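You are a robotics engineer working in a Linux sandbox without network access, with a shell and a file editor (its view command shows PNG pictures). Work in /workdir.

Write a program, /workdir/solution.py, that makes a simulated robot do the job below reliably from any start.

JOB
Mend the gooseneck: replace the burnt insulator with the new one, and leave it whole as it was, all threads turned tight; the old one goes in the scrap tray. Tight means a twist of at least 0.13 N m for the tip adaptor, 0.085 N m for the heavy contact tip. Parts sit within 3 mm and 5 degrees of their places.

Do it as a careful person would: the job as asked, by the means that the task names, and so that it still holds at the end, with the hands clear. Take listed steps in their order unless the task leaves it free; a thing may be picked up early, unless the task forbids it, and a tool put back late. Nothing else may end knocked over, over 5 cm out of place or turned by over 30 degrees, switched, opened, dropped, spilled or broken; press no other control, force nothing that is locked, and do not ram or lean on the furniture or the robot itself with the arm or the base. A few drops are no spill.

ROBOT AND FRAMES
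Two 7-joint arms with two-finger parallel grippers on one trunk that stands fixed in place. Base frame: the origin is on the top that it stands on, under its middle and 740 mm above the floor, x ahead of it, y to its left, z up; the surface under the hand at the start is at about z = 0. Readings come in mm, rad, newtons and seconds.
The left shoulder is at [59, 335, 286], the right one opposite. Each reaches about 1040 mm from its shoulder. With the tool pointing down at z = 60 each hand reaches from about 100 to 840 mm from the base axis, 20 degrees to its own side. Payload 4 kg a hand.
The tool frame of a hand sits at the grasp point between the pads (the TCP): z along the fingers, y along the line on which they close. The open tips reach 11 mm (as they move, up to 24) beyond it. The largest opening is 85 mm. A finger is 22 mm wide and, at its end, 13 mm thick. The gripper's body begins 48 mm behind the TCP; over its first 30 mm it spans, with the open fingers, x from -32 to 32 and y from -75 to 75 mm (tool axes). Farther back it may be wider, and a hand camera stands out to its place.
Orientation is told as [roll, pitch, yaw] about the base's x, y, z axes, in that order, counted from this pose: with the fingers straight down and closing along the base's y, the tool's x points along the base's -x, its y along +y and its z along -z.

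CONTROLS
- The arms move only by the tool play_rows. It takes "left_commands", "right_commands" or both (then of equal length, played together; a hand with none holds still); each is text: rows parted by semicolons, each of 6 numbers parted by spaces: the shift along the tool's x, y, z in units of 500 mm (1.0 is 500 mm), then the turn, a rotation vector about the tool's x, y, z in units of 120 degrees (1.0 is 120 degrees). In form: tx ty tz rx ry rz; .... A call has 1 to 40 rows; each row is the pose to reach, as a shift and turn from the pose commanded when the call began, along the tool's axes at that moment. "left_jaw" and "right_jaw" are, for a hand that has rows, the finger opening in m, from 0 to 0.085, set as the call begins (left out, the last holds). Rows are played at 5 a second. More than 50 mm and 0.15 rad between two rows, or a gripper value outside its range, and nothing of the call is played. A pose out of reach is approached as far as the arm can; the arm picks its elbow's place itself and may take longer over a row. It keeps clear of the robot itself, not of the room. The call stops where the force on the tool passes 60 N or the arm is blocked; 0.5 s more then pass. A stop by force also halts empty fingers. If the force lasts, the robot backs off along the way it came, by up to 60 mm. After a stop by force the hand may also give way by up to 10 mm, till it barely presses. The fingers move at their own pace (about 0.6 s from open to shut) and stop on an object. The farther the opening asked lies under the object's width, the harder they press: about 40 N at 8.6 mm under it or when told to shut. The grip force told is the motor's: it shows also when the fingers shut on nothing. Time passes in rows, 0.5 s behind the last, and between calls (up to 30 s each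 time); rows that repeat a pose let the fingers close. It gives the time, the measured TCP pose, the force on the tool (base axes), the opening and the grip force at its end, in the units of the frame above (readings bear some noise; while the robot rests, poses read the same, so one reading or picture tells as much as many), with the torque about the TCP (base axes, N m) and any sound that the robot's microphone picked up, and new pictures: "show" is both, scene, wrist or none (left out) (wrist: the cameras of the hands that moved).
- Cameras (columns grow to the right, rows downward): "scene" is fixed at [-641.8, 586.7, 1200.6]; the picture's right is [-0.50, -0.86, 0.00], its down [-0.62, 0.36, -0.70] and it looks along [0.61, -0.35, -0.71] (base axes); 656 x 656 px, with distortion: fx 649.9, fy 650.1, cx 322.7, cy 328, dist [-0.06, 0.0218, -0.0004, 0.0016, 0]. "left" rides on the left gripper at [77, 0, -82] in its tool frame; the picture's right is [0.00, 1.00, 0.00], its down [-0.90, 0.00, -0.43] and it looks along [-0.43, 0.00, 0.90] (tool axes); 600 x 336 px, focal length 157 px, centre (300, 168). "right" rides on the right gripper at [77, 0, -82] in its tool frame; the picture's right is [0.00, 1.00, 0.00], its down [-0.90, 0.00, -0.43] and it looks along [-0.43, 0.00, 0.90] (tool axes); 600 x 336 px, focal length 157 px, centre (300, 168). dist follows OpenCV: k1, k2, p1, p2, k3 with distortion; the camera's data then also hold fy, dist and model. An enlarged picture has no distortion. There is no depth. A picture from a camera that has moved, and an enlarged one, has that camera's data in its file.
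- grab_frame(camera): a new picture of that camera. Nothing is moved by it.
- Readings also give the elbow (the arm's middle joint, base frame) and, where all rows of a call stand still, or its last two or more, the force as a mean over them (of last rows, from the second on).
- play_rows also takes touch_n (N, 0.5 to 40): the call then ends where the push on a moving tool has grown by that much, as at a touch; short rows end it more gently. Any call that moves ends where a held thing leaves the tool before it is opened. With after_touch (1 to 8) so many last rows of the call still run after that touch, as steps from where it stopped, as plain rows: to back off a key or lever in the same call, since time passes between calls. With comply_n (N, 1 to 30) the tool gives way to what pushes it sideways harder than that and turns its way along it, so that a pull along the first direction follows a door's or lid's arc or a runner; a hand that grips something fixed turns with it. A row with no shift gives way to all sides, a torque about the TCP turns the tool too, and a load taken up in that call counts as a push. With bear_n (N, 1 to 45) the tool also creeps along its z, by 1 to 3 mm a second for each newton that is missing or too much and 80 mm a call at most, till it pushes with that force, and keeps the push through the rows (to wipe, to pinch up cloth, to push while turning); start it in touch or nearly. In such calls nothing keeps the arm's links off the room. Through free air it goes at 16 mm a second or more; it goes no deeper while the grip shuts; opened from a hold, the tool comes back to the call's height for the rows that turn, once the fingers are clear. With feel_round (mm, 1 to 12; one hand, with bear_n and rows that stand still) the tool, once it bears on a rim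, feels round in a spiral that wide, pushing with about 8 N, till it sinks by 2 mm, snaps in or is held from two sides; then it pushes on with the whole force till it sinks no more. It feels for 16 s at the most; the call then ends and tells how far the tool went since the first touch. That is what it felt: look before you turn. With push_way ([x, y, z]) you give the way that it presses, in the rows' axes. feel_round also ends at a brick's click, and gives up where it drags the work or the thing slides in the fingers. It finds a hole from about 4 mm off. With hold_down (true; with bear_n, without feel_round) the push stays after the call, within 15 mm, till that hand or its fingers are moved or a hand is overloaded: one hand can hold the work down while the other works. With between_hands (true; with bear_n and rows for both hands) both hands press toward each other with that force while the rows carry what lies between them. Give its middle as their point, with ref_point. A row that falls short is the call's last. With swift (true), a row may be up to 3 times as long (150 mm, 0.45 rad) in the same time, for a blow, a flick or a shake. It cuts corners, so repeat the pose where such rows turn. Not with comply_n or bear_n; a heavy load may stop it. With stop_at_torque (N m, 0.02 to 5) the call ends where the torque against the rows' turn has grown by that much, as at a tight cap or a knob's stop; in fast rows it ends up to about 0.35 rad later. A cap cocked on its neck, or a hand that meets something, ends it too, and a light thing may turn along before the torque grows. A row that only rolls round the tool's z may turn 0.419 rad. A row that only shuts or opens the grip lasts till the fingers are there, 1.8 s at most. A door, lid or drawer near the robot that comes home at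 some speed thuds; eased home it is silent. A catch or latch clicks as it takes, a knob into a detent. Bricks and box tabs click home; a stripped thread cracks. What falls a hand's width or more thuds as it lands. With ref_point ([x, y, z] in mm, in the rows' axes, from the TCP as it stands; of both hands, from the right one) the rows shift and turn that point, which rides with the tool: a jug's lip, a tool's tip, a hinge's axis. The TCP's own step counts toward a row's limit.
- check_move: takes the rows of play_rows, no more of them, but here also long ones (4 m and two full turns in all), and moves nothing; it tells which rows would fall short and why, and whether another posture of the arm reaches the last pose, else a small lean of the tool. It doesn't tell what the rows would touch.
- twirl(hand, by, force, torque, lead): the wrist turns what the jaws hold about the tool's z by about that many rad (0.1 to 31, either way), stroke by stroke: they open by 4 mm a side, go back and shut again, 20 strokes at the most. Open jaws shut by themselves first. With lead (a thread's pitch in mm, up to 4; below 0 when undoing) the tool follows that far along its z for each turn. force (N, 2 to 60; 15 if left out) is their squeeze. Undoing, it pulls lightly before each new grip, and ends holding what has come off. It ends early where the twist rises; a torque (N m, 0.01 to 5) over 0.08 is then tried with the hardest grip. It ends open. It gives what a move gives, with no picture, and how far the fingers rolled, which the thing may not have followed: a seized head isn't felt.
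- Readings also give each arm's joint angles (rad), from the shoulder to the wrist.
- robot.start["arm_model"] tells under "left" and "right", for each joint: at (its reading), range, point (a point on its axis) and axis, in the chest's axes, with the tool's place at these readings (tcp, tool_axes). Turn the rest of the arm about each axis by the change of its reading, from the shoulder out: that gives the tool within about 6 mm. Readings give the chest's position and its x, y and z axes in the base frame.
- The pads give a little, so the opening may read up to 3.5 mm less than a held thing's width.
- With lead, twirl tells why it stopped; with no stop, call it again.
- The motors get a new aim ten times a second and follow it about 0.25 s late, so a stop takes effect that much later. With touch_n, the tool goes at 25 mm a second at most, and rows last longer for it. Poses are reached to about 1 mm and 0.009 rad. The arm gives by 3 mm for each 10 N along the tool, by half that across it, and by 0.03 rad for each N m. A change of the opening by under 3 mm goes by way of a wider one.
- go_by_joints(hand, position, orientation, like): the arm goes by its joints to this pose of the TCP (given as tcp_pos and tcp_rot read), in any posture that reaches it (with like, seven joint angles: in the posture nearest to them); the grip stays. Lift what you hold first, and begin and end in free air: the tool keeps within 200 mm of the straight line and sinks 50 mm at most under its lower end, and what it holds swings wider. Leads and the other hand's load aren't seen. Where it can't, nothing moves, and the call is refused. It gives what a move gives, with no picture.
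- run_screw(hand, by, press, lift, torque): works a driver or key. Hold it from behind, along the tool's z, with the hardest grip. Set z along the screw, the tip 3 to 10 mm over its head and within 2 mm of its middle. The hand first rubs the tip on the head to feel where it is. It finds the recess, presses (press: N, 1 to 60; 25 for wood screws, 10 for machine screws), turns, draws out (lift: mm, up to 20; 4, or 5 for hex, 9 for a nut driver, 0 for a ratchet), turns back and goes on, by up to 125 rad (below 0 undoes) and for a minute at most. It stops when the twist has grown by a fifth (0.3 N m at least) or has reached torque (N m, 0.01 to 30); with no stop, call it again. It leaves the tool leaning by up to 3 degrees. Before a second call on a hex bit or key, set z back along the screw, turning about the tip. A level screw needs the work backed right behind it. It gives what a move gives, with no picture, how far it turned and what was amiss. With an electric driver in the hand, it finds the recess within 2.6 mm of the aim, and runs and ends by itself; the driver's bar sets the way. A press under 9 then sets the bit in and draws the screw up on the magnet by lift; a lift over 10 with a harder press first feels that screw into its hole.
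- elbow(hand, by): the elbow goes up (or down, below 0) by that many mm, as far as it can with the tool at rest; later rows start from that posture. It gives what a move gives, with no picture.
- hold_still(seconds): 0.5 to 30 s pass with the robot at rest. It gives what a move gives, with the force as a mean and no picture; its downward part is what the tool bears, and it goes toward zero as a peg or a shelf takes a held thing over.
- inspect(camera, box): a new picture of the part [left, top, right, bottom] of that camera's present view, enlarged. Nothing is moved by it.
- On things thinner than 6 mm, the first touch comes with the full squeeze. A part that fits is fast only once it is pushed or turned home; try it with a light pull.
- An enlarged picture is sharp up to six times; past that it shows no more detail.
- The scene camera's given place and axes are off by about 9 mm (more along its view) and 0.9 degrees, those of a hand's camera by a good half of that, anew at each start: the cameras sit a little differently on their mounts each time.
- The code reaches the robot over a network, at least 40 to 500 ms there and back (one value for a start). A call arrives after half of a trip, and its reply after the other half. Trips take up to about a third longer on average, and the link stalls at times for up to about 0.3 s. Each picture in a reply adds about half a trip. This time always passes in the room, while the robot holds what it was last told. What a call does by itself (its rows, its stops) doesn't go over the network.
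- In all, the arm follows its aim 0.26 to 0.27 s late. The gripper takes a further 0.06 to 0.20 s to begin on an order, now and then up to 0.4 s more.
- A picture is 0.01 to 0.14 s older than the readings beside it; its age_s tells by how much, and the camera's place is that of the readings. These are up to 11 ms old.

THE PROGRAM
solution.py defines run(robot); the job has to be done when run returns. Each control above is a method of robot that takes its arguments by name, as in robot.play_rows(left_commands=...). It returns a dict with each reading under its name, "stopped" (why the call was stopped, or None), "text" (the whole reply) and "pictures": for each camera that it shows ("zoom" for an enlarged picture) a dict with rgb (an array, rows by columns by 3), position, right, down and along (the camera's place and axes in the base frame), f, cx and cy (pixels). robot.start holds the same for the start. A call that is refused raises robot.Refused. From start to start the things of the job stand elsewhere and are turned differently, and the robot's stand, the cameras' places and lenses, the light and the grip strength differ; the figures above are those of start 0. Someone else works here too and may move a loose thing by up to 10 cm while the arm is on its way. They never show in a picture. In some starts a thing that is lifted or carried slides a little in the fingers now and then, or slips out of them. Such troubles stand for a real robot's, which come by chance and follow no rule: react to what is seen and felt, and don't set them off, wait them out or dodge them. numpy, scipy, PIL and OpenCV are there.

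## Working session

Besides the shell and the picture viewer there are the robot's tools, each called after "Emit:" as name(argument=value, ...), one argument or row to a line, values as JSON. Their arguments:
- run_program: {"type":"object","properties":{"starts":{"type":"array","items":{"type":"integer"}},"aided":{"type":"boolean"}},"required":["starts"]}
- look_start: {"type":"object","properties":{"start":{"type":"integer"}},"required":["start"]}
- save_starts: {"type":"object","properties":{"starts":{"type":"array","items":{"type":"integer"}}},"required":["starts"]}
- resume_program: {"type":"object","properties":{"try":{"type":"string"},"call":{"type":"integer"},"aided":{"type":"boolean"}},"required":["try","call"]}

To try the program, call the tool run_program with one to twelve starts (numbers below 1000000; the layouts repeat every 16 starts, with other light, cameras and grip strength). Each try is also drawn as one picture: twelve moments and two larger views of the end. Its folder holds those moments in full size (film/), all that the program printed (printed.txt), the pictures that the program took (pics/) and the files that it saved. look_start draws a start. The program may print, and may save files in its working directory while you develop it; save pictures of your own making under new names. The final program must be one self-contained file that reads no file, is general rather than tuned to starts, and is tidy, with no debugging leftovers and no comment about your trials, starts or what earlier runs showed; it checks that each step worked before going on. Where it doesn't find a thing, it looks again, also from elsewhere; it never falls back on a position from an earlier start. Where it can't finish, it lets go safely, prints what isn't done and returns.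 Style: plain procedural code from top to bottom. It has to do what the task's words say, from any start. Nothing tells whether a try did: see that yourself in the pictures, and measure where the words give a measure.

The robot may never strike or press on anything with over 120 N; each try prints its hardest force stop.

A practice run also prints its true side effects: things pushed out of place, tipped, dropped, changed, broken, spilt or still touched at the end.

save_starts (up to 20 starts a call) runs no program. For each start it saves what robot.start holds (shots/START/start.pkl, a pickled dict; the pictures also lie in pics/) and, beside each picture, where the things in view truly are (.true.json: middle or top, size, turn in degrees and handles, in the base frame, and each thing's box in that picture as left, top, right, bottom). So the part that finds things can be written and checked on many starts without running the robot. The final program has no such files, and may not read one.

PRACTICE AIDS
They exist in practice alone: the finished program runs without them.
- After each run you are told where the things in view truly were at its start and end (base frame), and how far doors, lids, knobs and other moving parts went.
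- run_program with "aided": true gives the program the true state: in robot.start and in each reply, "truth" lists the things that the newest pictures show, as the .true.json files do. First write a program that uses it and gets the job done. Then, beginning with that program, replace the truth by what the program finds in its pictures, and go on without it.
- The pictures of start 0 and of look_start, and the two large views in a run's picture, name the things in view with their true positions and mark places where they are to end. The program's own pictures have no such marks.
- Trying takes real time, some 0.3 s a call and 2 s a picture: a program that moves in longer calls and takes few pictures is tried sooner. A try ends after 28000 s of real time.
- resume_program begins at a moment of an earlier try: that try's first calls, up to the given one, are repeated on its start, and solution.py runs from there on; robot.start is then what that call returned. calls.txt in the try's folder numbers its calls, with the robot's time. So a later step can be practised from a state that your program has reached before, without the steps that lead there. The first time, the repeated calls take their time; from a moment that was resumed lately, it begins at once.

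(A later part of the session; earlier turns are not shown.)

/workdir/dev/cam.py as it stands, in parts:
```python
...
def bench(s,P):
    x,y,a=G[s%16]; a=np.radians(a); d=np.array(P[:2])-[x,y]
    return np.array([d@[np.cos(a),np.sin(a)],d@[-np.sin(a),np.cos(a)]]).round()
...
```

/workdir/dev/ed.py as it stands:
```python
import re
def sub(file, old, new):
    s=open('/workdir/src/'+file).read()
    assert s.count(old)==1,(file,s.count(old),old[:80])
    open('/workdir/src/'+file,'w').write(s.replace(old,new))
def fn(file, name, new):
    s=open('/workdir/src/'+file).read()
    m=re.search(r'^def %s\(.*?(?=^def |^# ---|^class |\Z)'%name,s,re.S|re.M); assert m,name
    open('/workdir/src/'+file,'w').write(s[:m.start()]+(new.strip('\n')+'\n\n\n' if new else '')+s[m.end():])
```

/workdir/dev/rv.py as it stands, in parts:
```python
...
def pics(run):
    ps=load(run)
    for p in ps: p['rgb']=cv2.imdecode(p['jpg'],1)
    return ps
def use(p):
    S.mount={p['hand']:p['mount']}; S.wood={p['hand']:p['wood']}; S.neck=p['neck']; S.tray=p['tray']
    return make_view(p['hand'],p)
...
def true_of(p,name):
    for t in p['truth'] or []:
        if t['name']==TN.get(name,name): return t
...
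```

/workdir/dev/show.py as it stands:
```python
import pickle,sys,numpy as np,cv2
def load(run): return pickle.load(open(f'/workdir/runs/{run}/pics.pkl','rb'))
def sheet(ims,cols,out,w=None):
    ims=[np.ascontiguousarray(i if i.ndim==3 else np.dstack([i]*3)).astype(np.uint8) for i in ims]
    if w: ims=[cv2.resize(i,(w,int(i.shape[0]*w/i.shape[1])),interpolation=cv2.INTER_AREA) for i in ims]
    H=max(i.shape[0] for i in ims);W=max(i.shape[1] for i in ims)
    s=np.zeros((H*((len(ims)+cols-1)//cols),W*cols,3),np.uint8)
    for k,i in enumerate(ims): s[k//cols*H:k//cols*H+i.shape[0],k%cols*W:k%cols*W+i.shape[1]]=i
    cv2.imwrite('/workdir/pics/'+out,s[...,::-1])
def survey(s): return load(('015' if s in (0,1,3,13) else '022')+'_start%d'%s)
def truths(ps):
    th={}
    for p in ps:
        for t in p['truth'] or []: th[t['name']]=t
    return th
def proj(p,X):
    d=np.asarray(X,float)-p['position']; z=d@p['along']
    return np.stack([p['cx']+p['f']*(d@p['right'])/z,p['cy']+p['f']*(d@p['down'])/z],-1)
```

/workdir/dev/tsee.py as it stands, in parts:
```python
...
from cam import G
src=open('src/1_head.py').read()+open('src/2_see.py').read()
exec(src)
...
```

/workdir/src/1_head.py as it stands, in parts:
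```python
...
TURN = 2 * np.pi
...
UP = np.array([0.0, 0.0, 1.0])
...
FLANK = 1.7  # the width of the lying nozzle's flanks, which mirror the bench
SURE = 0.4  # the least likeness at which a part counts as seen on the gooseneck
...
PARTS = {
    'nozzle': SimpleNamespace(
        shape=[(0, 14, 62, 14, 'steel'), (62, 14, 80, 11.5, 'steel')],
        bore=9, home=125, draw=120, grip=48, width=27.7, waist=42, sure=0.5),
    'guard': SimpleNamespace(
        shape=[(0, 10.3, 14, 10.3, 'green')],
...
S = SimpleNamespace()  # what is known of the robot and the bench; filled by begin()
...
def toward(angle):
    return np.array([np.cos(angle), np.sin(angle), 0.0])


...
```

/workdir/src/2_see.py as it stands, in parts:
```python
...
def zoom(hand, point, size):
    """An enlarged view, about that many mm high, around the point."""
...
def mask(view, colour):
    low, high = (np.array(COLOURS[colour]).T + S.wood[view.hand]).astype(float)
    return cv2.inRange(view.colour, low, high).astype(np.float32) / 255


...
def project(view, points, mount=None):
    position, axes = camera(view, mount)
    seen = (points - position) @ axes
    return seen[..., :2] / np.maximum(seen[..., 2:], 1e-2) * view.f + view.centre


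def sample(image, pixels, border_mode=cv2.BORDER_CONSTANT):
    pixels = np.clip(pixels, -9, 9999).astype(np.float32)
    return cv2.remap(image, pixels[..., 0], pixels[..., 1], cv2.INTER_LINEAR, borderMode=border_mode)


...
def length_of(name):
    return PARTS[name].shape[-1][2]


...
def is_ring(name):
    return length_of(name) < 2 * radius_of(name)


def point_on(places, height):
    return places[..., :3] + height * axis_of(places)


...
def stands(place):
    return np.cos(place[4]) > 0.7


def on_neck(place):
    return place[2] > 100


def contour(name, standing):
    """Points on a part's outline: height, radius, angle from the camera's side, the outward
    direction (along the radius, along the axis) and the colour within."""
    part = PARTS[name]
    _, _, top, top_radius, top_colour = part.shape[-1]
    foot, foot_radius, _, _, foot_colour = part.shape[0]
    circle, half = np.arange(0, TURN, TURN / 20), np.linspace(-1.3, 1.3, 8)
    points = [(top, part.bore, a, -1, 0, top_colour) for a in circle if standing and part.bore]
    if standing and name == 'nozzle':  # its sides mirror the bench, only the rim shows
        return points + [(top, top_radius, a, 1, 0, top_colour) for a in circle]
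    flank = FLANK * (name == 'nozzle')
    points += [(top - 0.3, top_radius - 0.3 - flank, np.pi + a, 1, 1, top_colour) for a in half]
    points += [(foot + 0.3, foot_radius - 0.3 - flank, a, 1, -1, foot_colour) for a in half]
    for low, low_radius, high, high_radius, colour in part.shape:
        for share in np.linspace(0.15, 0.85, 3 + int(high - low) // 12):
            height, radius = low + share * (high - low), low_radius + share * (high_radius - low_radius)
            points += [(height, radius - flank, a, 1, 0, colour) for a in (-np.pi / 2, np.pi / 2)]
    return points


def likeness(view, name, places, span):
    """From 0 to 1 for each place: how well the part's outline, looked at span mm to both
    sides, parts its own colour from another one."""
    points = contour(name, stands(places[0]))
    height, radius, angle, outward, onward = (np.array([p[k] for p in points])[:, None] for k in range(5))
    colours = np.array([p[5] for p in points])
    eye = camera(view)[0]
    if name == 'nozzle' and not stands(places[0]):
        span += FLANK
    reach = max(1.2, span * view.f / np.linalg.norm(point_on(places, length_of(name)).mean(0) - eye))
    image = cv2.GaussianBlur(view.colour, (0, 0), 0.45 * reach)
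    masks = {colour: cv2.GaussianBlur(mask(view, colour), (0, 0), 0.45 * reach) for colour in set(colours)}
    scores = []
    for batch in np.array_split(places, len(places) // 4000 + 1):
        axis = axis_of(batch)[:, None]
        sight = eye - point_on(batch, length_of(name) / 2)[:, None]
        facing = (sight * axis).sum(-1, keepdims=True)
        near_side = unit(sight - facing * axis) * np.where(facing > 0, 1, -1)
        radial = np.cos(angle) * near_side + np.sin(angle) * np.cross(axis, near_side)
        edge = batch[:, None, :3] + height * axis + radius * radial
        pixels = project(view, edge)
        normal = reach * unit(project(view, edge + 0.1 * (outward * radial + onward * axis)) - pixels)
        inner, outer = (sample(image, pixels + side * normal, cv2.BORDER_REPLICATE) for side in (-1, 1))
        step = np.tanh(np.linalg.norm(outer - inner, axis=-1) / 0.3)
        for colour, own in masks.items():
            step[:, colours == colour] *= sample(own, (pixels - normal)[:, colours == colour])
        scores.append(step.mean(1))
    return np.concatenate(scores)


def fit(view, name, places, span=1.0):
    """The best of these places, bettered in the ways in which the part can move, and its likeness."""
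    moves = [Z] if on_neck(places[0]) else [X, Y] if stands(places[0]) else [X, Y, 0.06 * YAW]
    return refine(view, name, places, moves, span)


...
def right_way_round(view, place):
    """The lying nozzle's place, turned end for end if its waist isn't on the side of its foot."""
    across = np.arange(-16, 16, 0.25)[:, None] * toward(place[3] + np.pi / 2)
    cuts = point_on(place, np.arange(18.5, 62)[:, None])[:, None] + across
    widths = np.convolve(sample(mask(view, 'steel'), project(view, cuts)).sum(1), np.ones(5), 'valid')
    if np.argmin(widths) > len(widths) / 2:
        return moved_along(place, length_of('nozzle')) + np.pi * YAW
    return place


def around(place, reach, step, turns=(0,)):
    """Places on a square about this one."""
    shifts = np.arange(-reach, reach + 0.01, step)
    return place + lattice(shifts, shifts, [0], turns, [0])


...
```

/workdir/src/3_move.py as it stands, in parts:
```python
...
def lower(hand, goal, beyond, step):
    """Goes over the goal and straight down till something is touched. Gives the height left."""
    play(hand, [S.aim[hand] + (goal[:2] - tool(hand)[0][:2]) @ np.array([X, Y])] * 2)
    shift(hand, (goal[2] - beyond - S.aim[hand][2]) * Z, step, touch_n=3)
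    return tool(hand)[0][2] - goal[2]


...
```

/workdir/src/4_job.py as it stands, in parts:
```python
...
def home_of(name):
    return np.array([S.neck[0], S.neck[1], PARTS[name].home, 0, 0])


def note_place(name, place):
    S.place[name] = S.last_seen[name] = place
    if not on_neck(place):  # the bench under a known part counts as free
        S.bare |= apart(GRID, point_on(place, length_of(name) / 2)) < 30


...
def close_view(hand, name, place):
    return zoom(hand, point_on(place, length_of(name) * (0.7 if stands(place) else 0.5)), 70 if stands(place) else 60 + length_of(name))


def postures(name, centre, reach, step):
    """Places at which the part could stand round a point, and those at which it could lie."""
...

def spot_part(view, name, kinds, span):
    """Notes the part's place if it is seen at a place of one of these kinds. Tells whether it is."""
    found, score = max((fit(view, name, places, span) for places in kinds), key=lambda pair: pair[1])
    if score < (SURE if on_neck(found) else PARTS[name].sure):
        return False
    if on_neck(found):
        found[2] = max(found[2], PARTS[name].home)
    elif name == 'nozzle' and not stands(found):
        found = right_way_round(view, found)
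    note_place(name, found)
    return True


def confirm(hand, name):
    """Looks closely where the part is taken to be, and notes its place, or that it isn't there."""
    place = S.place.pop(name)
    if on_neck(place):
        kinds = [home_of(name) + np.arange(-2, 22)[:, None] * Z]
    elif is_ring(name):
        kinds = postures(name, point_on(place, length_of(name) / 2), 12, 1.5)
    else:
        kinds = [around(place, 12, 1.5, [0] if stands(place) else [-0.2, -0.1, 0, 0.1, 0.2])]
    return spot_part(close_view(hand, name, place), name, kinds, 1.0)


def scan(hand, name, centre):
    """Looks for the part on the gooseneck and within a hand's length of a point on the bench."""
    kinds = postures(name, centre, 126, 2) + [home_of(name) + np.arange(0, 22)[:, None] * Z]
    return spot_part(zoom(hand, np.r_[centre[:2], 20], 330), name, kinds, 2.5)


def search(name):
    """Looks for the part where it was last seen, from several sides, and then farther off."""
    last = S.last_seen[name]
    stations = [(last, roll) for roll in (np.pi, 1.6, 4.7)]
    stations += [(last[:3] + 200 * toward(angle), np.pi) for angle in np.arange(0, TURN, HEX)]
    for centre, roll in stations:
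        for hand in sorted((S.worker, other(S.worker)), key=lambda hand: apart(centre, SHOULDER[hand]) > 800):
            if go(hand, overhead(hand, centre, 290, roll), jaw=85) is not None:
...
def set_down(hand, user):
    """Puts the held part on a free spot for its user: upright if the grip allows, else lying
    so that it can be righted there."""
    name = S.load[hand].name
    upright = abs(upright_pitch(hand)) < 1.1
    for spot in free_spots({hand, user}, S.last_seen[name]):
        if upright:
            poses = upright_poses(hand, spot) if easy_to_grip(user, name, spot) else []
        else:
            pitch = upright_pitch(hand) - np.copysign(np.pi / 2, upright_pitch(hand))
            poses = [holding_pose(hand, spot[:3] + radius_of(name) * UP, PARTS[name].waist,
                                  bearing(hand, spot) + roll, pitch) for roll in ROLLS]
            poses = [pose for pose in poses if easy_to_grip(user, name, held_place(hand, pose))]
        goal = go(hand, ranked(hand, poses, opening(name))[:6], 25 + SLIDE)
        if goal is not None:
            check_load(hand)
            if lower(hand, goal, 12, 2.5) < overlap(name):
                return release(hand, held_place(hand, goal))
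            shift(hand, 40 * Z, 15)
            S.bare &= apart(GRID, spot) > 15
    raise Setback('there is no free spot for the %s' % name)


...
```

```bash
cd /workdir && grep -n -B14 -A14 "SETBACK the guard" runs/030_start2/log.txt | cut -c1-190; echo =====; grep -n -B14 -A30 "SETBACK the head is no" runs/030_start12/log.txt | cut -c1-190
```

```text
286- 455.3 #239   . l [ 156.1 -156.7  200.3] [-0.    0.   -3.03] F [-0.7, -0.6, -0.2] Mz 0.01 w 34.2 e22 {'left_jaw': 0.0334} 
287- 457.0 #240   . l [ 156.1 -155.2  255.1] [-0.    0.   -3.03] F [0.4, 0.8, -0.4] Mz 0.0 w 34.2 e21  
288- 457.0 #241   = refine _ head _ [1] 1.0 -> 0.54 mid [ 157.52 -155.74  181.5 ] [0. 0.] T([158.0, -155.0, 182.0] tilt 0 yaw 69.0 @241)
289- 457.0 #241  > put_on guard
290- 457.0 #241   > grab guard left
291- 460.4 #243     . l [ 285.4 -295.5   79.5] [-0.    0.   -2.96] F [0.2, 0.7, 0.1] Mz -0.03 w 36.2 e18 {'left_jaw': 0.0356} 
292- 460.4 #243    = go left [17] 55 35.6 -> [ 285.   -295.25   26.5     3.32    0.  ]
293- 460.4 #244    = refine _ guard _ [2] 1.0 -> 0.89 mid [ 284.75 -295.5     7.  ] [0. 0.] T([285.0, -294.0, 7.0] tilt 0 yaw 98.0 @244)
294- 460.4 #244    = refine _ guard _ [3] 1.0 -> 0.64 mid [ 285.5 -296.    10.3] [1.74 1.57] T([285.0, -294.0, 7.0] tilt 0 yaw 98.0 @244)
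295- 461.6 #245    . l [ 285.6 -295.5   79.9] [-0.    0.   -2.96] F [-0.6, 0.7, -0.5] Mz -0.02 w 36.2 e18  
296- 462.6 #246     . l [ 284.5 -295.6   81.2] [-0.    0.   -2.96] F [0.0, 0.8, 0.1] Mz -0.02 w 36.3 e19  
297- 466.1 #247     . l [ 284.4 -295.5   26.7] [-0.    0.   -2.96] F [0.7, -0.5, -0.1] Mz -0.02 w 36.0 e23 {'touch_n': 3} 
298- 466.1 #247    = lower left [ 284.75 -295.5    26.5     3.32    0.  ] 0 4 -> 0.2
299- 467.3 #248    . l [ 284.1 -295.2   27.2] [-0.    0.   -2.96] F [0.1, -0.4, 0.1] Mz 0.0 w 0.0 e23 {'left_jaw': 0.0} 
300: 467.3 #248    SETBACK the guard is not rightly between the fingers
301- 467.3 #248  > back_off
302- 468.8 #249   . l [ 284.2 -295.2   27.2] [-0.    0.   -2.96] F [1.0, 0.1, -0.6] Mz -0.01 w 45.6 e24 {'left_jaw': np.float64(0.046)} 
303- 470.4 #250   . l [ 285.3 -295.8   97.8] [ 0.    0.   -2.96] F [0.1, 0.0, -0.1] Mz -0.02 w 45.6 e23  
304- 470.4 #250  > put_on guard
305- 470.4 #250   > grab guard left
306- 472.4 #252     . l [ 285.5 -295.5   82.3] [-0.    0.   -2.96] F [0.4, 0.3, -0.2] Mz 0.01 w 35.7 e22 {'left_jaw': 0.0356} 
307- 472.4 #252    = go left [17] 55 35.6 -> [ 284.75 -295.5    26.5     3.32    0.  ]
308- 472.4 #253    = refine _ guard _ [2] 1.0 -> 0.00 mid [ 267.25 -313.      7.  ] [0. 0.] T([285.0, -294.0, 7.0] tilt 0 yaw 98.0 @244)
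309- 472.4 #253    = refine _ guard _ [3] 1.0 -> 0.00 mid [ 267.25 -313.     10.3 ] [-0.33  1.57] T([285.0, -294.0, 7.0] tilt 0 yaw 98.0 @244)
310- 472.4 #253    > search guard
311- 477.5 #255      . l [ 281.2 -282.6  291. ] [-0.   -0.    1.92] F [0.4, 0.4, 0.1] Mz -0.03 w 85.3 e-9 {'left_jaw': 0.085} 
312- 477.5 #255     = go left [17] -> [ 279.8  -281.71  290.      1.92    0.  ]
313- 477.5 #257     = refine _ guard _ [2] 2.5 -> 0.83 mid [ 206.  -310.5    7. ] [0. 0.] T([208.0, -311.0, 7.0] tilt 0 yaw 98.0 @257)
314- 477.5 #257     = refine _ guard _ [3] 2.5 -> 0.73 mid [ 206.5 -310.5   10.3] [0.93 1.57] T([208.0, -311.0, 7.0] tilt 0 yaw 98.0 @257)
=====
299- 424.6 #243    . l [ 159.2 -155.9  146.5] [-0.01 -0.01  1.78] F [0.3, -1.4, -0.1] Mz -0.02 w 36.6 e53 {'left_jaw': 0.036} 
300- 426.1 #244    . l [ 159.9 -156.9  202.1] [-0.   -0.01  1.78] F [0.4, 0.1, -0.2] Mz 0.0 w 36.6 e46  
301- 426.1 #245    = refine _ new insulator _ [1] 1.0 -> 0.97 mid [ 156.84 -154.4   132.75] [0. 0.] T([158.0, -155.0, 133.0] tilt 0 yaw 29.0 @245)
302- 426.1 #245  > put_on head
303- 426.1 #245   > grab head left
304- 428.5 #247     . l [  54.9 -108.7  123.9] [-0.    0.    2.27] F [-0.8, 0.0, -0.2] Mz 0.01 w 33.4 e64 {'left_jaw': 0.0334} 
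305- 428.5 #247    = go left [5] 55 33.4 -> [  54.25 -108.75   69.5     2.27    0.  ]
306- 428.5 #248    = refine _ head _ [2] 1.0 -> 0.70 mid [  54.25 -108.5    52.5 ] [1.75 0.  ] T([55.0, -109.0, 52.0] tilt 0 yaw -109.0 @248)
307- 429.5 #249    . l [  55.  -108.8  124.1] [-0.    0.    2.26] F [0.3, 0.0, 0.5] Mz -0.01 w 33.4 e63  
308- 430.5 #250     . l [  55.  -108.8  124. ] [-0.    0.    2.26] F [0.0, 0.0, -0.5] Mz -0.01 w 33.4 e63  
309- 433.9 #251     . l [  54.9 -108.2   69. ] [-0.    0.    2.26] F [-0.1, 1.0, 0.1] Mz -0.04 w 33.4 e68 {'touch_n': 3} 
310- 433.9 #251    = lower left [  54.25 -108.5    69.5     2.27    0.  ] 0 4 -> -0.5
311- 435.0 #252    . l [  55.5 -109.1   69.2] [-0.    0.    2.26] F [0.3, 0.0, 0.4] Mz 0.03 w 12.1 e65 {'left_jaw': 0.0} 
312- 436.6 #253    . l [  53.9 -107.8  105.3] [-0.    0.    2.26] F [-0.2, 0.0, 0.0] Mz -0.01 w 0.0 e63  
313: 436.6 #253    SETBACK the head is no longer in the fingers
314- 436.6 #253  > back_off
315- 437.9 #254   . l [  53.9 -107.7  104.2] [-0.    0.    2.26] F [0.1, -1.0, 0.5] Mz -0.02 w 45.8 e63 {'left_jaw': np.float64(0.046)} 
316- 439.5 #255   . l [  54.7 -107.9  174. ] [-0.    0.    2.26] F [-0.8, -0.8, -0.2] Mz 0.0 w 45.8 e63  
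317- 439.5 #255  > put_on head
318- 439.5 #255   > grab head left
319- 439.5 #255    > search head
320- 442.1 #257      . l [  55.1 -107.5  291.1] [-0.    0.    1.56] F [0.0, 0.1, -0.9] Mz -0.04 w 85.5 e32 {'left_jaw': 0.085} 
321- 442.1 #257     = go left [17] -> [  53.9  -107.8   290.      1.57    0.  ]
322- 442.1 #259     = refine _ head _ [2] 2.5 -> 0.50 mid [  50.9  -104.55   52.5 ] [0. 0.] T([52.0, -105.0, 52.0] tilt 0 yaw -107.0 @259)
323- 442.1 #259     = refine _ head _ [3] 2.5 -> 0.26 mid [ 49.05 -82.91   9.2 ] [4.85 1.57] T([52.0, -105.0, 52.0] tilt 0 yaw -107.0 @259)
324- 442.1 #259     = refine _ head _ [1] 2.5 -> 0.09 mid [ 156.84 -154.4   190.  ] [0. 0.] T([52.0, -105.0, 52.0] tilt 0 yaw -107.0 @259)
325- 449.8 #261     . l [  52.1 -102.7  123.6] [-0.   -0.    1.22] F [-0.2, -0.3, 0.5] Mz 0.0 w 33.2 e34 {'left_jaw': 0.0334} 
326- 449.8 #261    = go left [5] 55 33.4 -> [  50.9  -104.55   69.5     1.22    0.  ]
327- 449.8 #262    = refine _ head _ [2] 1.0 -> 0.67 mid [  51.4 -104.8   52.5] [0. 0.] T([52.0, -105.0, 52.0] tilt 0 yaw -107.0 @262)
328- 450.7 #263    . l [  52.  -102.6  124. ] [-0.   -0.    1.22] F [-0.7, -0.8, 0.5] Mz 0.01 w 33.2 e34  
329- 451.7 #264     . l [  51.6 -105.6  124.1] [-0.   -0.    1.22] F [0.4, 0.5, 0.5] Mz -0.01 w 33.2 e35  
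330- 455.1 #265     . l [  51.2 -106.2   68. ] [-0.   -0.    1.22] F [0.2, -0.6, -0.1] Mz 0.04 w 33.2 e40 {'touch_n': 3} 
331- 455.1 #265    = lower left [  51.4  -104.8    69.5     1.22    0.  ] 0 4 -> -1.5
332- 456.2 #266    . l [  51.5 -107.4   68.8] [-0.   -0.    1.22] F [-0.5, 0.1, 0.8] Mz -0.01 w 12.2 e36 {'left_jaw': 0.0} 
333- 457.8 #267    . l [  51.6 -106.2  102.8] [-0.   -0.    1.22] F [0.0, 0.0, -0.6] Mz 0.01 w 12.2 e34  
334- 460.5 #269    . l [ 157.8 -153.8  236.9] [-0.01 -0.    1.08] F [-0.2, -0.2, -1.8] Mz -0.02 w 12.2 e28  
335- 460.5 #269   = go left [14] 35 -> [ 155.83 -156.27  203.31    1.08    0.  ]
336- 461.5 #270    . l [ 155.2 -157.2  237.4] [-0.01 -0.    1.08] F [-0.1, -0.3, 0.0] Mz -0.03 w 12.2 e30  
337- 464.9 #271    . l [ 154.1 -159.   209.2] [-0.01 -0.    1.08] F [0.6, -0.4, -1.0] Mz 0.0 w 12.2 e40 {'touch_n': 3} ['TOUCH']
338- 464.9 #271   = lower left [ 155.83 -156.27  203.31    1.08    0.  ] 3 2.5 -> 5.9
339- 471.4 #272   . l [ 157.1 -156.4  202.5] [-0.    0.    1.07] F [0.3, -0.7, 0.1] Mz 0.0 w 12.2 e29 {'feel_round': 4, 'bear_n': 10} ['the left tool went since the first touch: [2.8, 2.5, -
340- 471.4 #272   > release left [ 156.84 -154.4   134.5     0.      0.  ]
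341- 472.7 #273    . l [ 157.1 -156.3  202.5] [-0.    0.    1.07] F [0.1, -0.3, -0.1] Mz 0.0 w 33.6 e30 {'left_jaw': 0.0334} 
342- 474.3 #274    . l [ 156.9 -155.8  257. ] [-0.    0.    1.07] F [0.2, 0.0, -0.7] Mz 0.01 w 33.6 e27  
343- 474.3 #275    = refine _ head _ [1] 1.0 -> 0.63 mid [ 156.84 -154.4   185.  ] [0. 0.] T([158.0, -155.0, 186.0] tilt 0 yaw -118.0 @275)
```

```bash
cd /workdir && grep -n -B12 -A3 "TROUBLE" runs/030_start0/log.txt | cut -c1-220; dev/lg 030_start0 150| awk '/TROUBLE/{p=1} p' | head -40; python3 - <<'E'
__name__='x'; exec(open('/workdir/dev/rv.py').read())
for p in pics('030_start12'):
    t=true_of(p,'inlet guide')
    if t: print(p['n'],t['centre'],t['tilt'],end='; ')
E
```

```text
287- 450.6 #240  > put_on nozzle
288- 450.6 #240   > grab nozzle right
289- 453.7 #242     . r [-76.  152.2 122.1] [-0.    0.    0.11] F [-0.1, 0.2, 0.6] Mz 0.02 w 43.2 e51 {'right_jaw': 0.043} 
290- 453.7 #242    = go right [14] 72 43 -> [-74.5  153.75  48.     6.39   0.  ]
291- 453.7 #243    = refine _ nozzle _ [2] 1.0 -> 0.86 mid [-74.25 153.75  40.  ] [0. 0.] T([-74.0, 154.0, 40.0] tilt 0 yaw -137.0 @243)
292- 454.7 #244    . r [-75.5 153.2 121.3] [-0.    0.    0.11] F [0.0, 0.2, 0.1] Mz 0.02 w 43.2 e48  
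293- 455.7 #245     . r [-74.  154.  121.7] [-0.    0.    0.11] F [-0.1, 0.2, -0.9] Mz -0.01 w 43.2 e45  
294- 459.9 #246     . r [-73.4 154.6  47.9] [-0.    0.    0.11] F [-0.1, -0.2, 0.3] Mz 0.0 w 43.2 e46 {'touch_n': 3} 
295- 459.9 #246    = lower right [-74.25 153.75  48.     6.39   0.  ] 0 4 -> -0.1
296- 461.6 #247    . r [-73.4 154.7  48.1] [-0.    0.    0.11] F [-0.7, 0.4, 0.4] Mz 0.04 w 27.6 e48 {'right_jaw': 0.0} 
297- 464.0 #248    . r [-74.7 154.   83.2] [-0.    0.    0.11] F [0.4, -0.1, -1.5] Mz 0.01 w 27.6 e47  
298- 466.4 #250    . r [-34.  157.3 296. ] [ 0.   -0.    0.14] F [4.2, 1.0, 0.5] Mz 0.03 w 0.2 e39  ['heard: thud', 'stopped in row 9 (right hand): the held thing left the tool; the commanded pose is now the measured one
299: 466.4 #250    TROUBLE drop
300- 466.4 #250    SETBACK the nozzle slipped out of the fingers
301- 466.4 #250  > back_off
302- 468.5 #251   . r [-37.5 156.6 295.5] [0.   0.   0.15] F [-0.5, 0.7, 0.1] Mz -0.02 w 45.6 e43 {'right_jaw': np.float64(0.046)} 
 466.4 #250    TROUBLE drop
 466.4 #250    SETBACK the nozzle slipped out of the fingers
 466.4 #250  > back_off
 469.3 #252  > put_on nozzle
 469.3 #252   > grab nozzle right
 469.3 #252    > search nozzle
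 473.2 #254     = go right [17] -> [-34.   157.3  290.     4.91   0.  ]
 473.2 #256     = refine _ nozzle _ [2] 2.5 -> 0.48 mid [-69.   166.05  40.  ] [0. 0.] T([-77.0, 181.0, 14.0] tilt 90 yaw -171.0 @256)
 473.2 #256     = refine _ nozzle _ [3] 2.5 -> 0.89 mid [-75.75 179.3   14.  ] [1.73 1.57] T([-77.0, 181.0, 14.0] tilt 90 yaw -171.0 @256)
 473.2 #256     = refine _ nozzle _ [1] 2.5 -> 0.00 mid [ 41.57 154.08 156.5 ] [0. 0.] T([-77.0, 181.0, 14.0] tilt 90 yaw -171.0 @256)
 473.2 #256    = go right [0] 72 43 -> None
 478.9 #258    = go right [4] 72 43 -> [-75.06 174.85  26.     4.87   0.  ]
 478.9 #259    = refine _ nozzle _ [3] 1.0 -> 0.87 mid [-76.75 175.8   14.  ] [4.88 1.57] T([-77.0, 181.0, 14.0] tilt 90 yaw -171.0 @259)
 481.5 #261    = go right [1] 72 43 -> [-79.35 191.    28.21   4.88  -0.55]
 481.5 #262    = refine _ nozzle _ [3] 1.0 -> 0.70 mid [-75.   165.55  14.  ] [8.01 1.57] T([-77.0, 181.0, 14.0] tilt 90 yaw -171.0 @262)
 483.1 #264    = go right [2] 72 43 -> [-77.37 180.79  28.21   4.87  -0.55]
 483.1 #265    = refine _ nozzle _ [3] 1.0 -> 0.73 mid [-75.5  167.55  14.  ] [8.01 1.57] T([-77.0, 181.0, 14.0] tilt 90 yaw -171.0 @265)
 489.4 #268    = lower right [-77.87 182.79  28.21   4.87  -0.55] 0 4 -> -0.3
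 492.2 #270   > set_down right right
 501.9 #288    = go right [3] 45 -> [152.16 102.49  56.61   5.23   1.02]
 508.1 #290    = lower right [152.16 102.49  56.61   5.23   1.02] 12 2.5 -> -12.9
 508.1 #290    > release right [145.   115.     0.    -0.76   0.  ]
 511.1 #293     = refine _ nozzle _ [2] 1.0 -> 0.87 mid [143.  115.5  40. ] [-0.76  0.  ] T([143.0, 115.0, 40.0] tilt 0 yaw -104.0 @293)
 511.1 #293   > grab nozzle right
 520.4 #296    = go right [14] 72 43 -> [143.   115.5   48.     4.54   0.  ]
 520.4 #297    = refine _ nozzle _ [2] 1.0 -> 0.71 mid [143.   114.25  40.  ] [-0.76  0.  ] T([143.0, 115.0, 40.0] tilt 0 yaw -104.0 @297)
 526.6 #300    = lower right [143.   114.25  48.     4.54   0.  ] 0 4 -> -0.8
 534.4 #305    INJECT drop nozzle neck
 538.6 #309    SETBACK the nozzle slipped out of the fingers
 538.6 #309  > back_off
 540.6 #311  > put_on nozzle
 540.6 #311   > grab nozzle right
 540.6 #311    > search nozzle
 544.0 #314     = go right [17] -> [ 26.1  162.1  290.     4.79   0.  ]
 544.0 #316     = refine _ nozzle _ [2] 2.5 -> 0.30 mid [16.1  78.35 50.  ] [0. 0.] T([-838.0, -114.0, -726.0] tilt 90 yaw -103.0 @316)
 544.0 #316     = refine _ nozzle _ [3] 2.5 -> 0.43 mid [-3.4  34.85 24.  ] [6.3  1.57] T([-838.0, -114.0, -726.0] tilt 90 yaw -103.0 @316)
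 544.0 #316     = refine _ nozzle _ [1] 2.5 -> 0.07 mid [ 41.57 154.08 186.75] [0. 0.] T([-838.0, -114.0, -726.0] tilt 90 yaw -103.0 @316)
 553.5 #343     = go right [17] -> [ 26.1  162.1  290.     4.44   0.  ]
 553.5 #345     = refine _ nozzle _ [2] 2.5 -> 0.35 mid [27.35 74.35 50.  ] [0. 0.] T([-838.0, -114.0, -726.0] tilt 90 yaw -103.0 @345)
 553.5 #345     = refine _ nozzle _ [3] 2.5 -> 0.45 mid [-0.9 34.1 24. ] [6.25 1.57] T([-838.0, -114.0, -726.0] tilt 90 yaw -103.0 @345)
3 [248.0, 125.0, 20.0] 0; 6 [248.0, 125.0, 20.0] 0; 9 [248.0, 125.0, 20.0] 0; 12 [248.0, 125.0, 20.0] 0; 15 [248.0, 125.0, 20.0] 0; 18 [248.0, 125.0, 20.0] 0; 26 [248.0, 125.0, 20.0] 0; 27 [248.0, 125.0, 20.0] 0; 30 [248.0, 125.0, 20.0] 0; 31 [248.0, 125.0, 20.0] 0; 34 [248.0, 125.0, 20.0] 0; 35 [248.0, 125.0, 20.0] 0; 38 [248.0, 125.0, 20.0] 0; 41 [248.0, 125.0, 20.0] 0; 50 [248.0, 125.0, 20.0] 0; 62 [248.0, 125.0, 20.0] 0; 65 [248.0, 125.0, 20.0] 0; 77 [248.0, 125.0, 20.0] 0; 80 [248.0, 125.0, 20.0] 0; 92 [248.0, 125.0, 20.0] 0; 139 [235.0, 147.0, 8.0] 90; 140 [235.0, 147.0, 8.0] 90; 143 [235.0, 147.0, 8.0] 90; 169 [235.0, 147.0, 8.0] 90; 181 [235.0, 147.0, 8.0] 90; 184 [235.0, 147.0, 8.0] 90; 197 [235.0, 147.0, 8.0] 90; 201 [235.0, 147.0, 8.0] 90; 213 [235.0, 147.0, 8.0] 90; 216 [235.0, 147.0, 8.0] 90; 224 [235.0, 147.0, 8.0] 90; 229 [235.0, 147.0, 8.0] 90; 232 [235.0, 147.0, 8.0] 90; 245 [235.0, 147.0, 8.0] 90; 248 [235.0, 147.0, 8.0] 90; 258 [235.0, 147.0, 8.0] 90; 259 [235.0, 147.0, 8.0] 90; 262 [235.0, 147.0, 8.0] 90; 275 [235.0, 147.0, 8.0] 90; 278 [235.0, 147.0, 8.0] 90; 309 [235.0, 147.0, 8.0] 90; 313 [235.0, 147.0, 8.0] 90; 325 [235.0, 147.0, 8.0] 90; 328 [235.0, 147.0, 8.0] 90; 342 [235.0, 147.0, 8.0] 90; 
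```

```bash
cd /workdir && python3 dev/rv.py 030_start0 255 298
```

```text
6 [(336, 600, 3), (336, 600, 3), (336, 600, 3)]
```

View /workdir/pics/v.png

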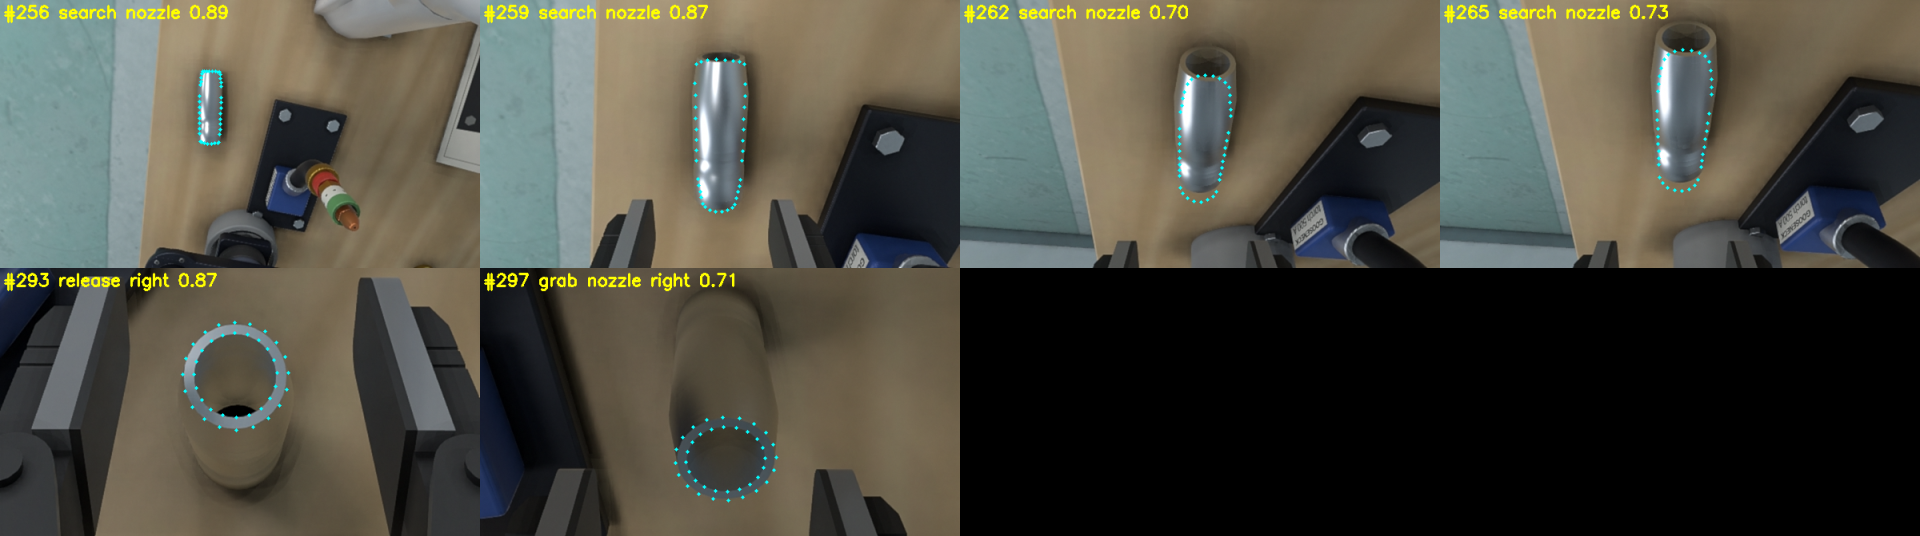

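```bash
cd /workdir && python3 - <<'E'
exec(open('dev/ed.py').read())
sub('2_see.py',"""    flank = FLANK * (name == 'nozzle')
    points += [(top - 0.3, top_radius - 0.3 - flank, np.pi + a, 1, 1, top_colour) for a in half]
""","""    flank, top_side = (FLANK, 0) if name == 'nozzle' else (0, np.pi)  # its end faces mirror it too
    points += [(top - 0.3, top_radius - 0.3 - flank, top_side + a, 1, 1, top_colour) for a in half]
""")
sub('2_see.py',"np.where(facing > 0, 1, -1)","np.where((facing > 0) | (name == 'nozzle'), 1, -1)")
sub('2_see.py',"[:, None])[:, None] + across\n","[:, None])[:, None] + across + 6 * UP\n")
E
cat > /tmp/t2.py <<'E'
__name__='x'; exec(open('/workdir/dev/rv.py').read())
np.set_printoptions(precision=1)
print(np.arange(10,72,4.))
for run in sys.argv[1:]:
    ps=[p for p in pics(run) if p['f']>160 and (t:=true_of(p,'nozzle')) and t['tilt']>60 and t['centre'][2]>0]
    for p in ps[:4]:
        v=use(p); t=true_of(p,'nozzle'); c=np.array(t['centre'])
        far=p['aim'][2]>200
        kinds=postures('nozzle',c+[7,-5,0],20 if far else 12,2 if far else 1.5)
        f,s=fit(v,'nozzle',kinds[1],2.5 if far else 1.0)
        g=right_way_round(v,f)
        across = np.arange(-18, 18, 0.25)[:, None] * toward(g[3] + np.pi / 2)
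        cuts = point_on(g, np.arange(10,72,4.)[:, None])[:, None] + across+6*UP
        m=sample(mask(v, 'steel'), project(v, cuts))
        e=point_on(g,40)-c
        print(m.sum(1)/4,p['n'],'far' if far else 'near','%.2f h %.2f along %.1f across %.1f'%(s,g[3]%TURN,e@toward(g[3]),e@toward(g[3]+np.pi/2)))
E
python3 /tmp/t2.py 027_start2 028_start2 030_start0
```

```text
[10. 14. 18. 22. 26. 30. 34. 38. 42. 46. 50. 54. 58. 62. 66. 70.]
[28.4 28.  27.7 26.9 27.5 29.1 28.2 28.3 28.4 28.5 28.7 28.8 28.9 26.9 26.  25. ] 83 far 0.80 h 2.04 along 1.1 across 1.7
[24.8 24.  22.4 21.8 23.3 23.9 25.  24.9 24.6 24.2 23.6 23.  23.2 23.1 23.3 23.1] 86 near 0.84 h 2.06 along 0.0 across 0.6
[28.2 29.3 27.5 27.6 27.1 28.9 28.  28.2 28.3 28.4 28.9 28.3 28.8 27.9 27.  25. ] 90 far 0.83 h 2.03 along 0.1 across 1.9
[24.8 24.3 22.3 21.8 23.2 24.6 25.3 25.1 24.6 24.4 24.3 23.7 23.9 23.7 23.4 22.5] 93 near 0.82 h 2.04 along 0.5 across 0.3
[28.2 28.1 27.1 27.  27.4 26.9 27.  28.1 29.2 28.7 29.5 29.5 30.1 29.5 28.5 29.2] 66 far 0.75 h 0.29 along -1.3 across 0.9
[23.4 23.9 23.7 23.5 22.  20.6 21.2 21.4 22.  22.1 22.7 23.3 23.3 23.9 23.6 23. ] 69 near 0.73 h 0.32 along -1.8 across -1.5
[27.1 27.4 27.9 27.8 26.1 25.6 25.5 27.4 26.6 27.  28.3 28.  29.  29.1 28.3 26.8] 73 far 0.74 h 0.29 along -2.0 across 1.1
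[22.5 23.2 23.4 22.7 22.1 20.7 20.7 21.2 21.7 21.9 22.4 23.3 23.6 23.7 23.6 22.8] 76 near 0.72 h 0.32 along -1.6 across -1.6
[25.9 26.9 27.1 27.2 27.3 27.5 27.6 27.8 27.9 28.  27.2 27.4 28.5 27.6 27.8 27.9] 256 far 0.85 h 4.88 along 2.1 across 0.7
[25.3 26.4 26.1 25.5 24.8 23.7 23.9 24.1 24.2 24.8 24.6 24.8 24.7 24.2 23.7 22.6] 259 near 0.92 h 1.73 along -2.2 across 0.6
[24.5 25.9 26.4 26.3 26.3 25.8 23.2 22.3 23.1 24.4 24.5 25.2 26.3 26.2 26.  25.4] 262 near 0.80 h 1.73 along -8.8 across 0.4
[24.6 26.3 26.5 26.6 26.1 25.1 22.7 23.  23.3 23.8 24.4 24.6 25.5 25.4 24.9 24.5] 265 near 0.81 h 1.73 along -8.0 across 0.8
```

```bash
cd /workdir && python3 - <<'E'
exec(open('dev/ed.py').read())
fn('4_job.py','spot_part','''
def spot_part(view, name, kinds, span):
    """The place, of one of these kinds, at which the view shows the part, or None."""
    found, score = max((fit(view, name, places, span) for places in kinds), key=lambda pair: pair[1])
    if not on_neck(found):
        return found if score > PARTS[name].sure else None
    return np.maximum(found, home_of(name)) if score > SURE else None
''')
fn('4_job.py','confirm','''
def confirm(hand, name):
    """Looks closely where the part is taken to be, and notes its place, or that it isn't there."""
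    place = S.place.pop(name)
    if on_neck(place):
        kinds = [home_of(name) + np.arange(-2, 22)[:, None] * Z]
    elif is_ring(name):
        kinds = postures(name, point_on(place, length_of(name) / 2), 12, 1.5)
    else:
        kinds = [around(place, 12, 1.5, [0] if stands(place) else [-0.2, -0.1, 0, 0.1, 0.2])]
    found = spot_part(close_view(hand, name, place), name, kinds, 1.0)
    if found is not None:
        note_place(name, found)
    return found is not None
''')
fn('4_job.py','scan','''
def scan(hand, name, centre):
    """Looks for the part on the gooseneck and within a hand's length of a point on the bench."""
    kinds = postures(name, centre, 126, 2) + [home_of(name) + np.arange(0, 22)[:, None] * Z]
    found = spot_part(zoom(hand, np.r_[centre[:2], 20], 330), name, kinds, 2.5)
    if found is None:
        return False
    if name == 'nozzle' and not stands(found):
        view = close_view(hand, name, found)
        found = right_way_round(view, fit(view, name, around(found, 6, 1.5))[0])
    S.place[name] = found
    return confirm(hand, name)
''')
sub('4_job.py',"lower(hand, goal, 12, 2.5) < overlap","lower(hand, goal, 16, 2.5) < overlap")
sub('1_head.py',"waist=42, sure=0.5","waist=42, sure=0.57")
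E
./mk.sh dev; grep -h "refine _ nozzle _ \[2\] 1.0" runs/02[5-9]*/log.txt runs/030*/log.txt | awk '{for(i=1;i<=NF;i++) if($i=="->") print $(i+1)}' | sort | head -20 | tr '\n' ' '
```

```text
0.59 0.60 0.69 0.71 0.72 0.72 0.76 0.77 0.79 0.80 0.81 0.82 0.82 0.83 0.83 0.83 0.83 0.83 0.83 0.83 
```

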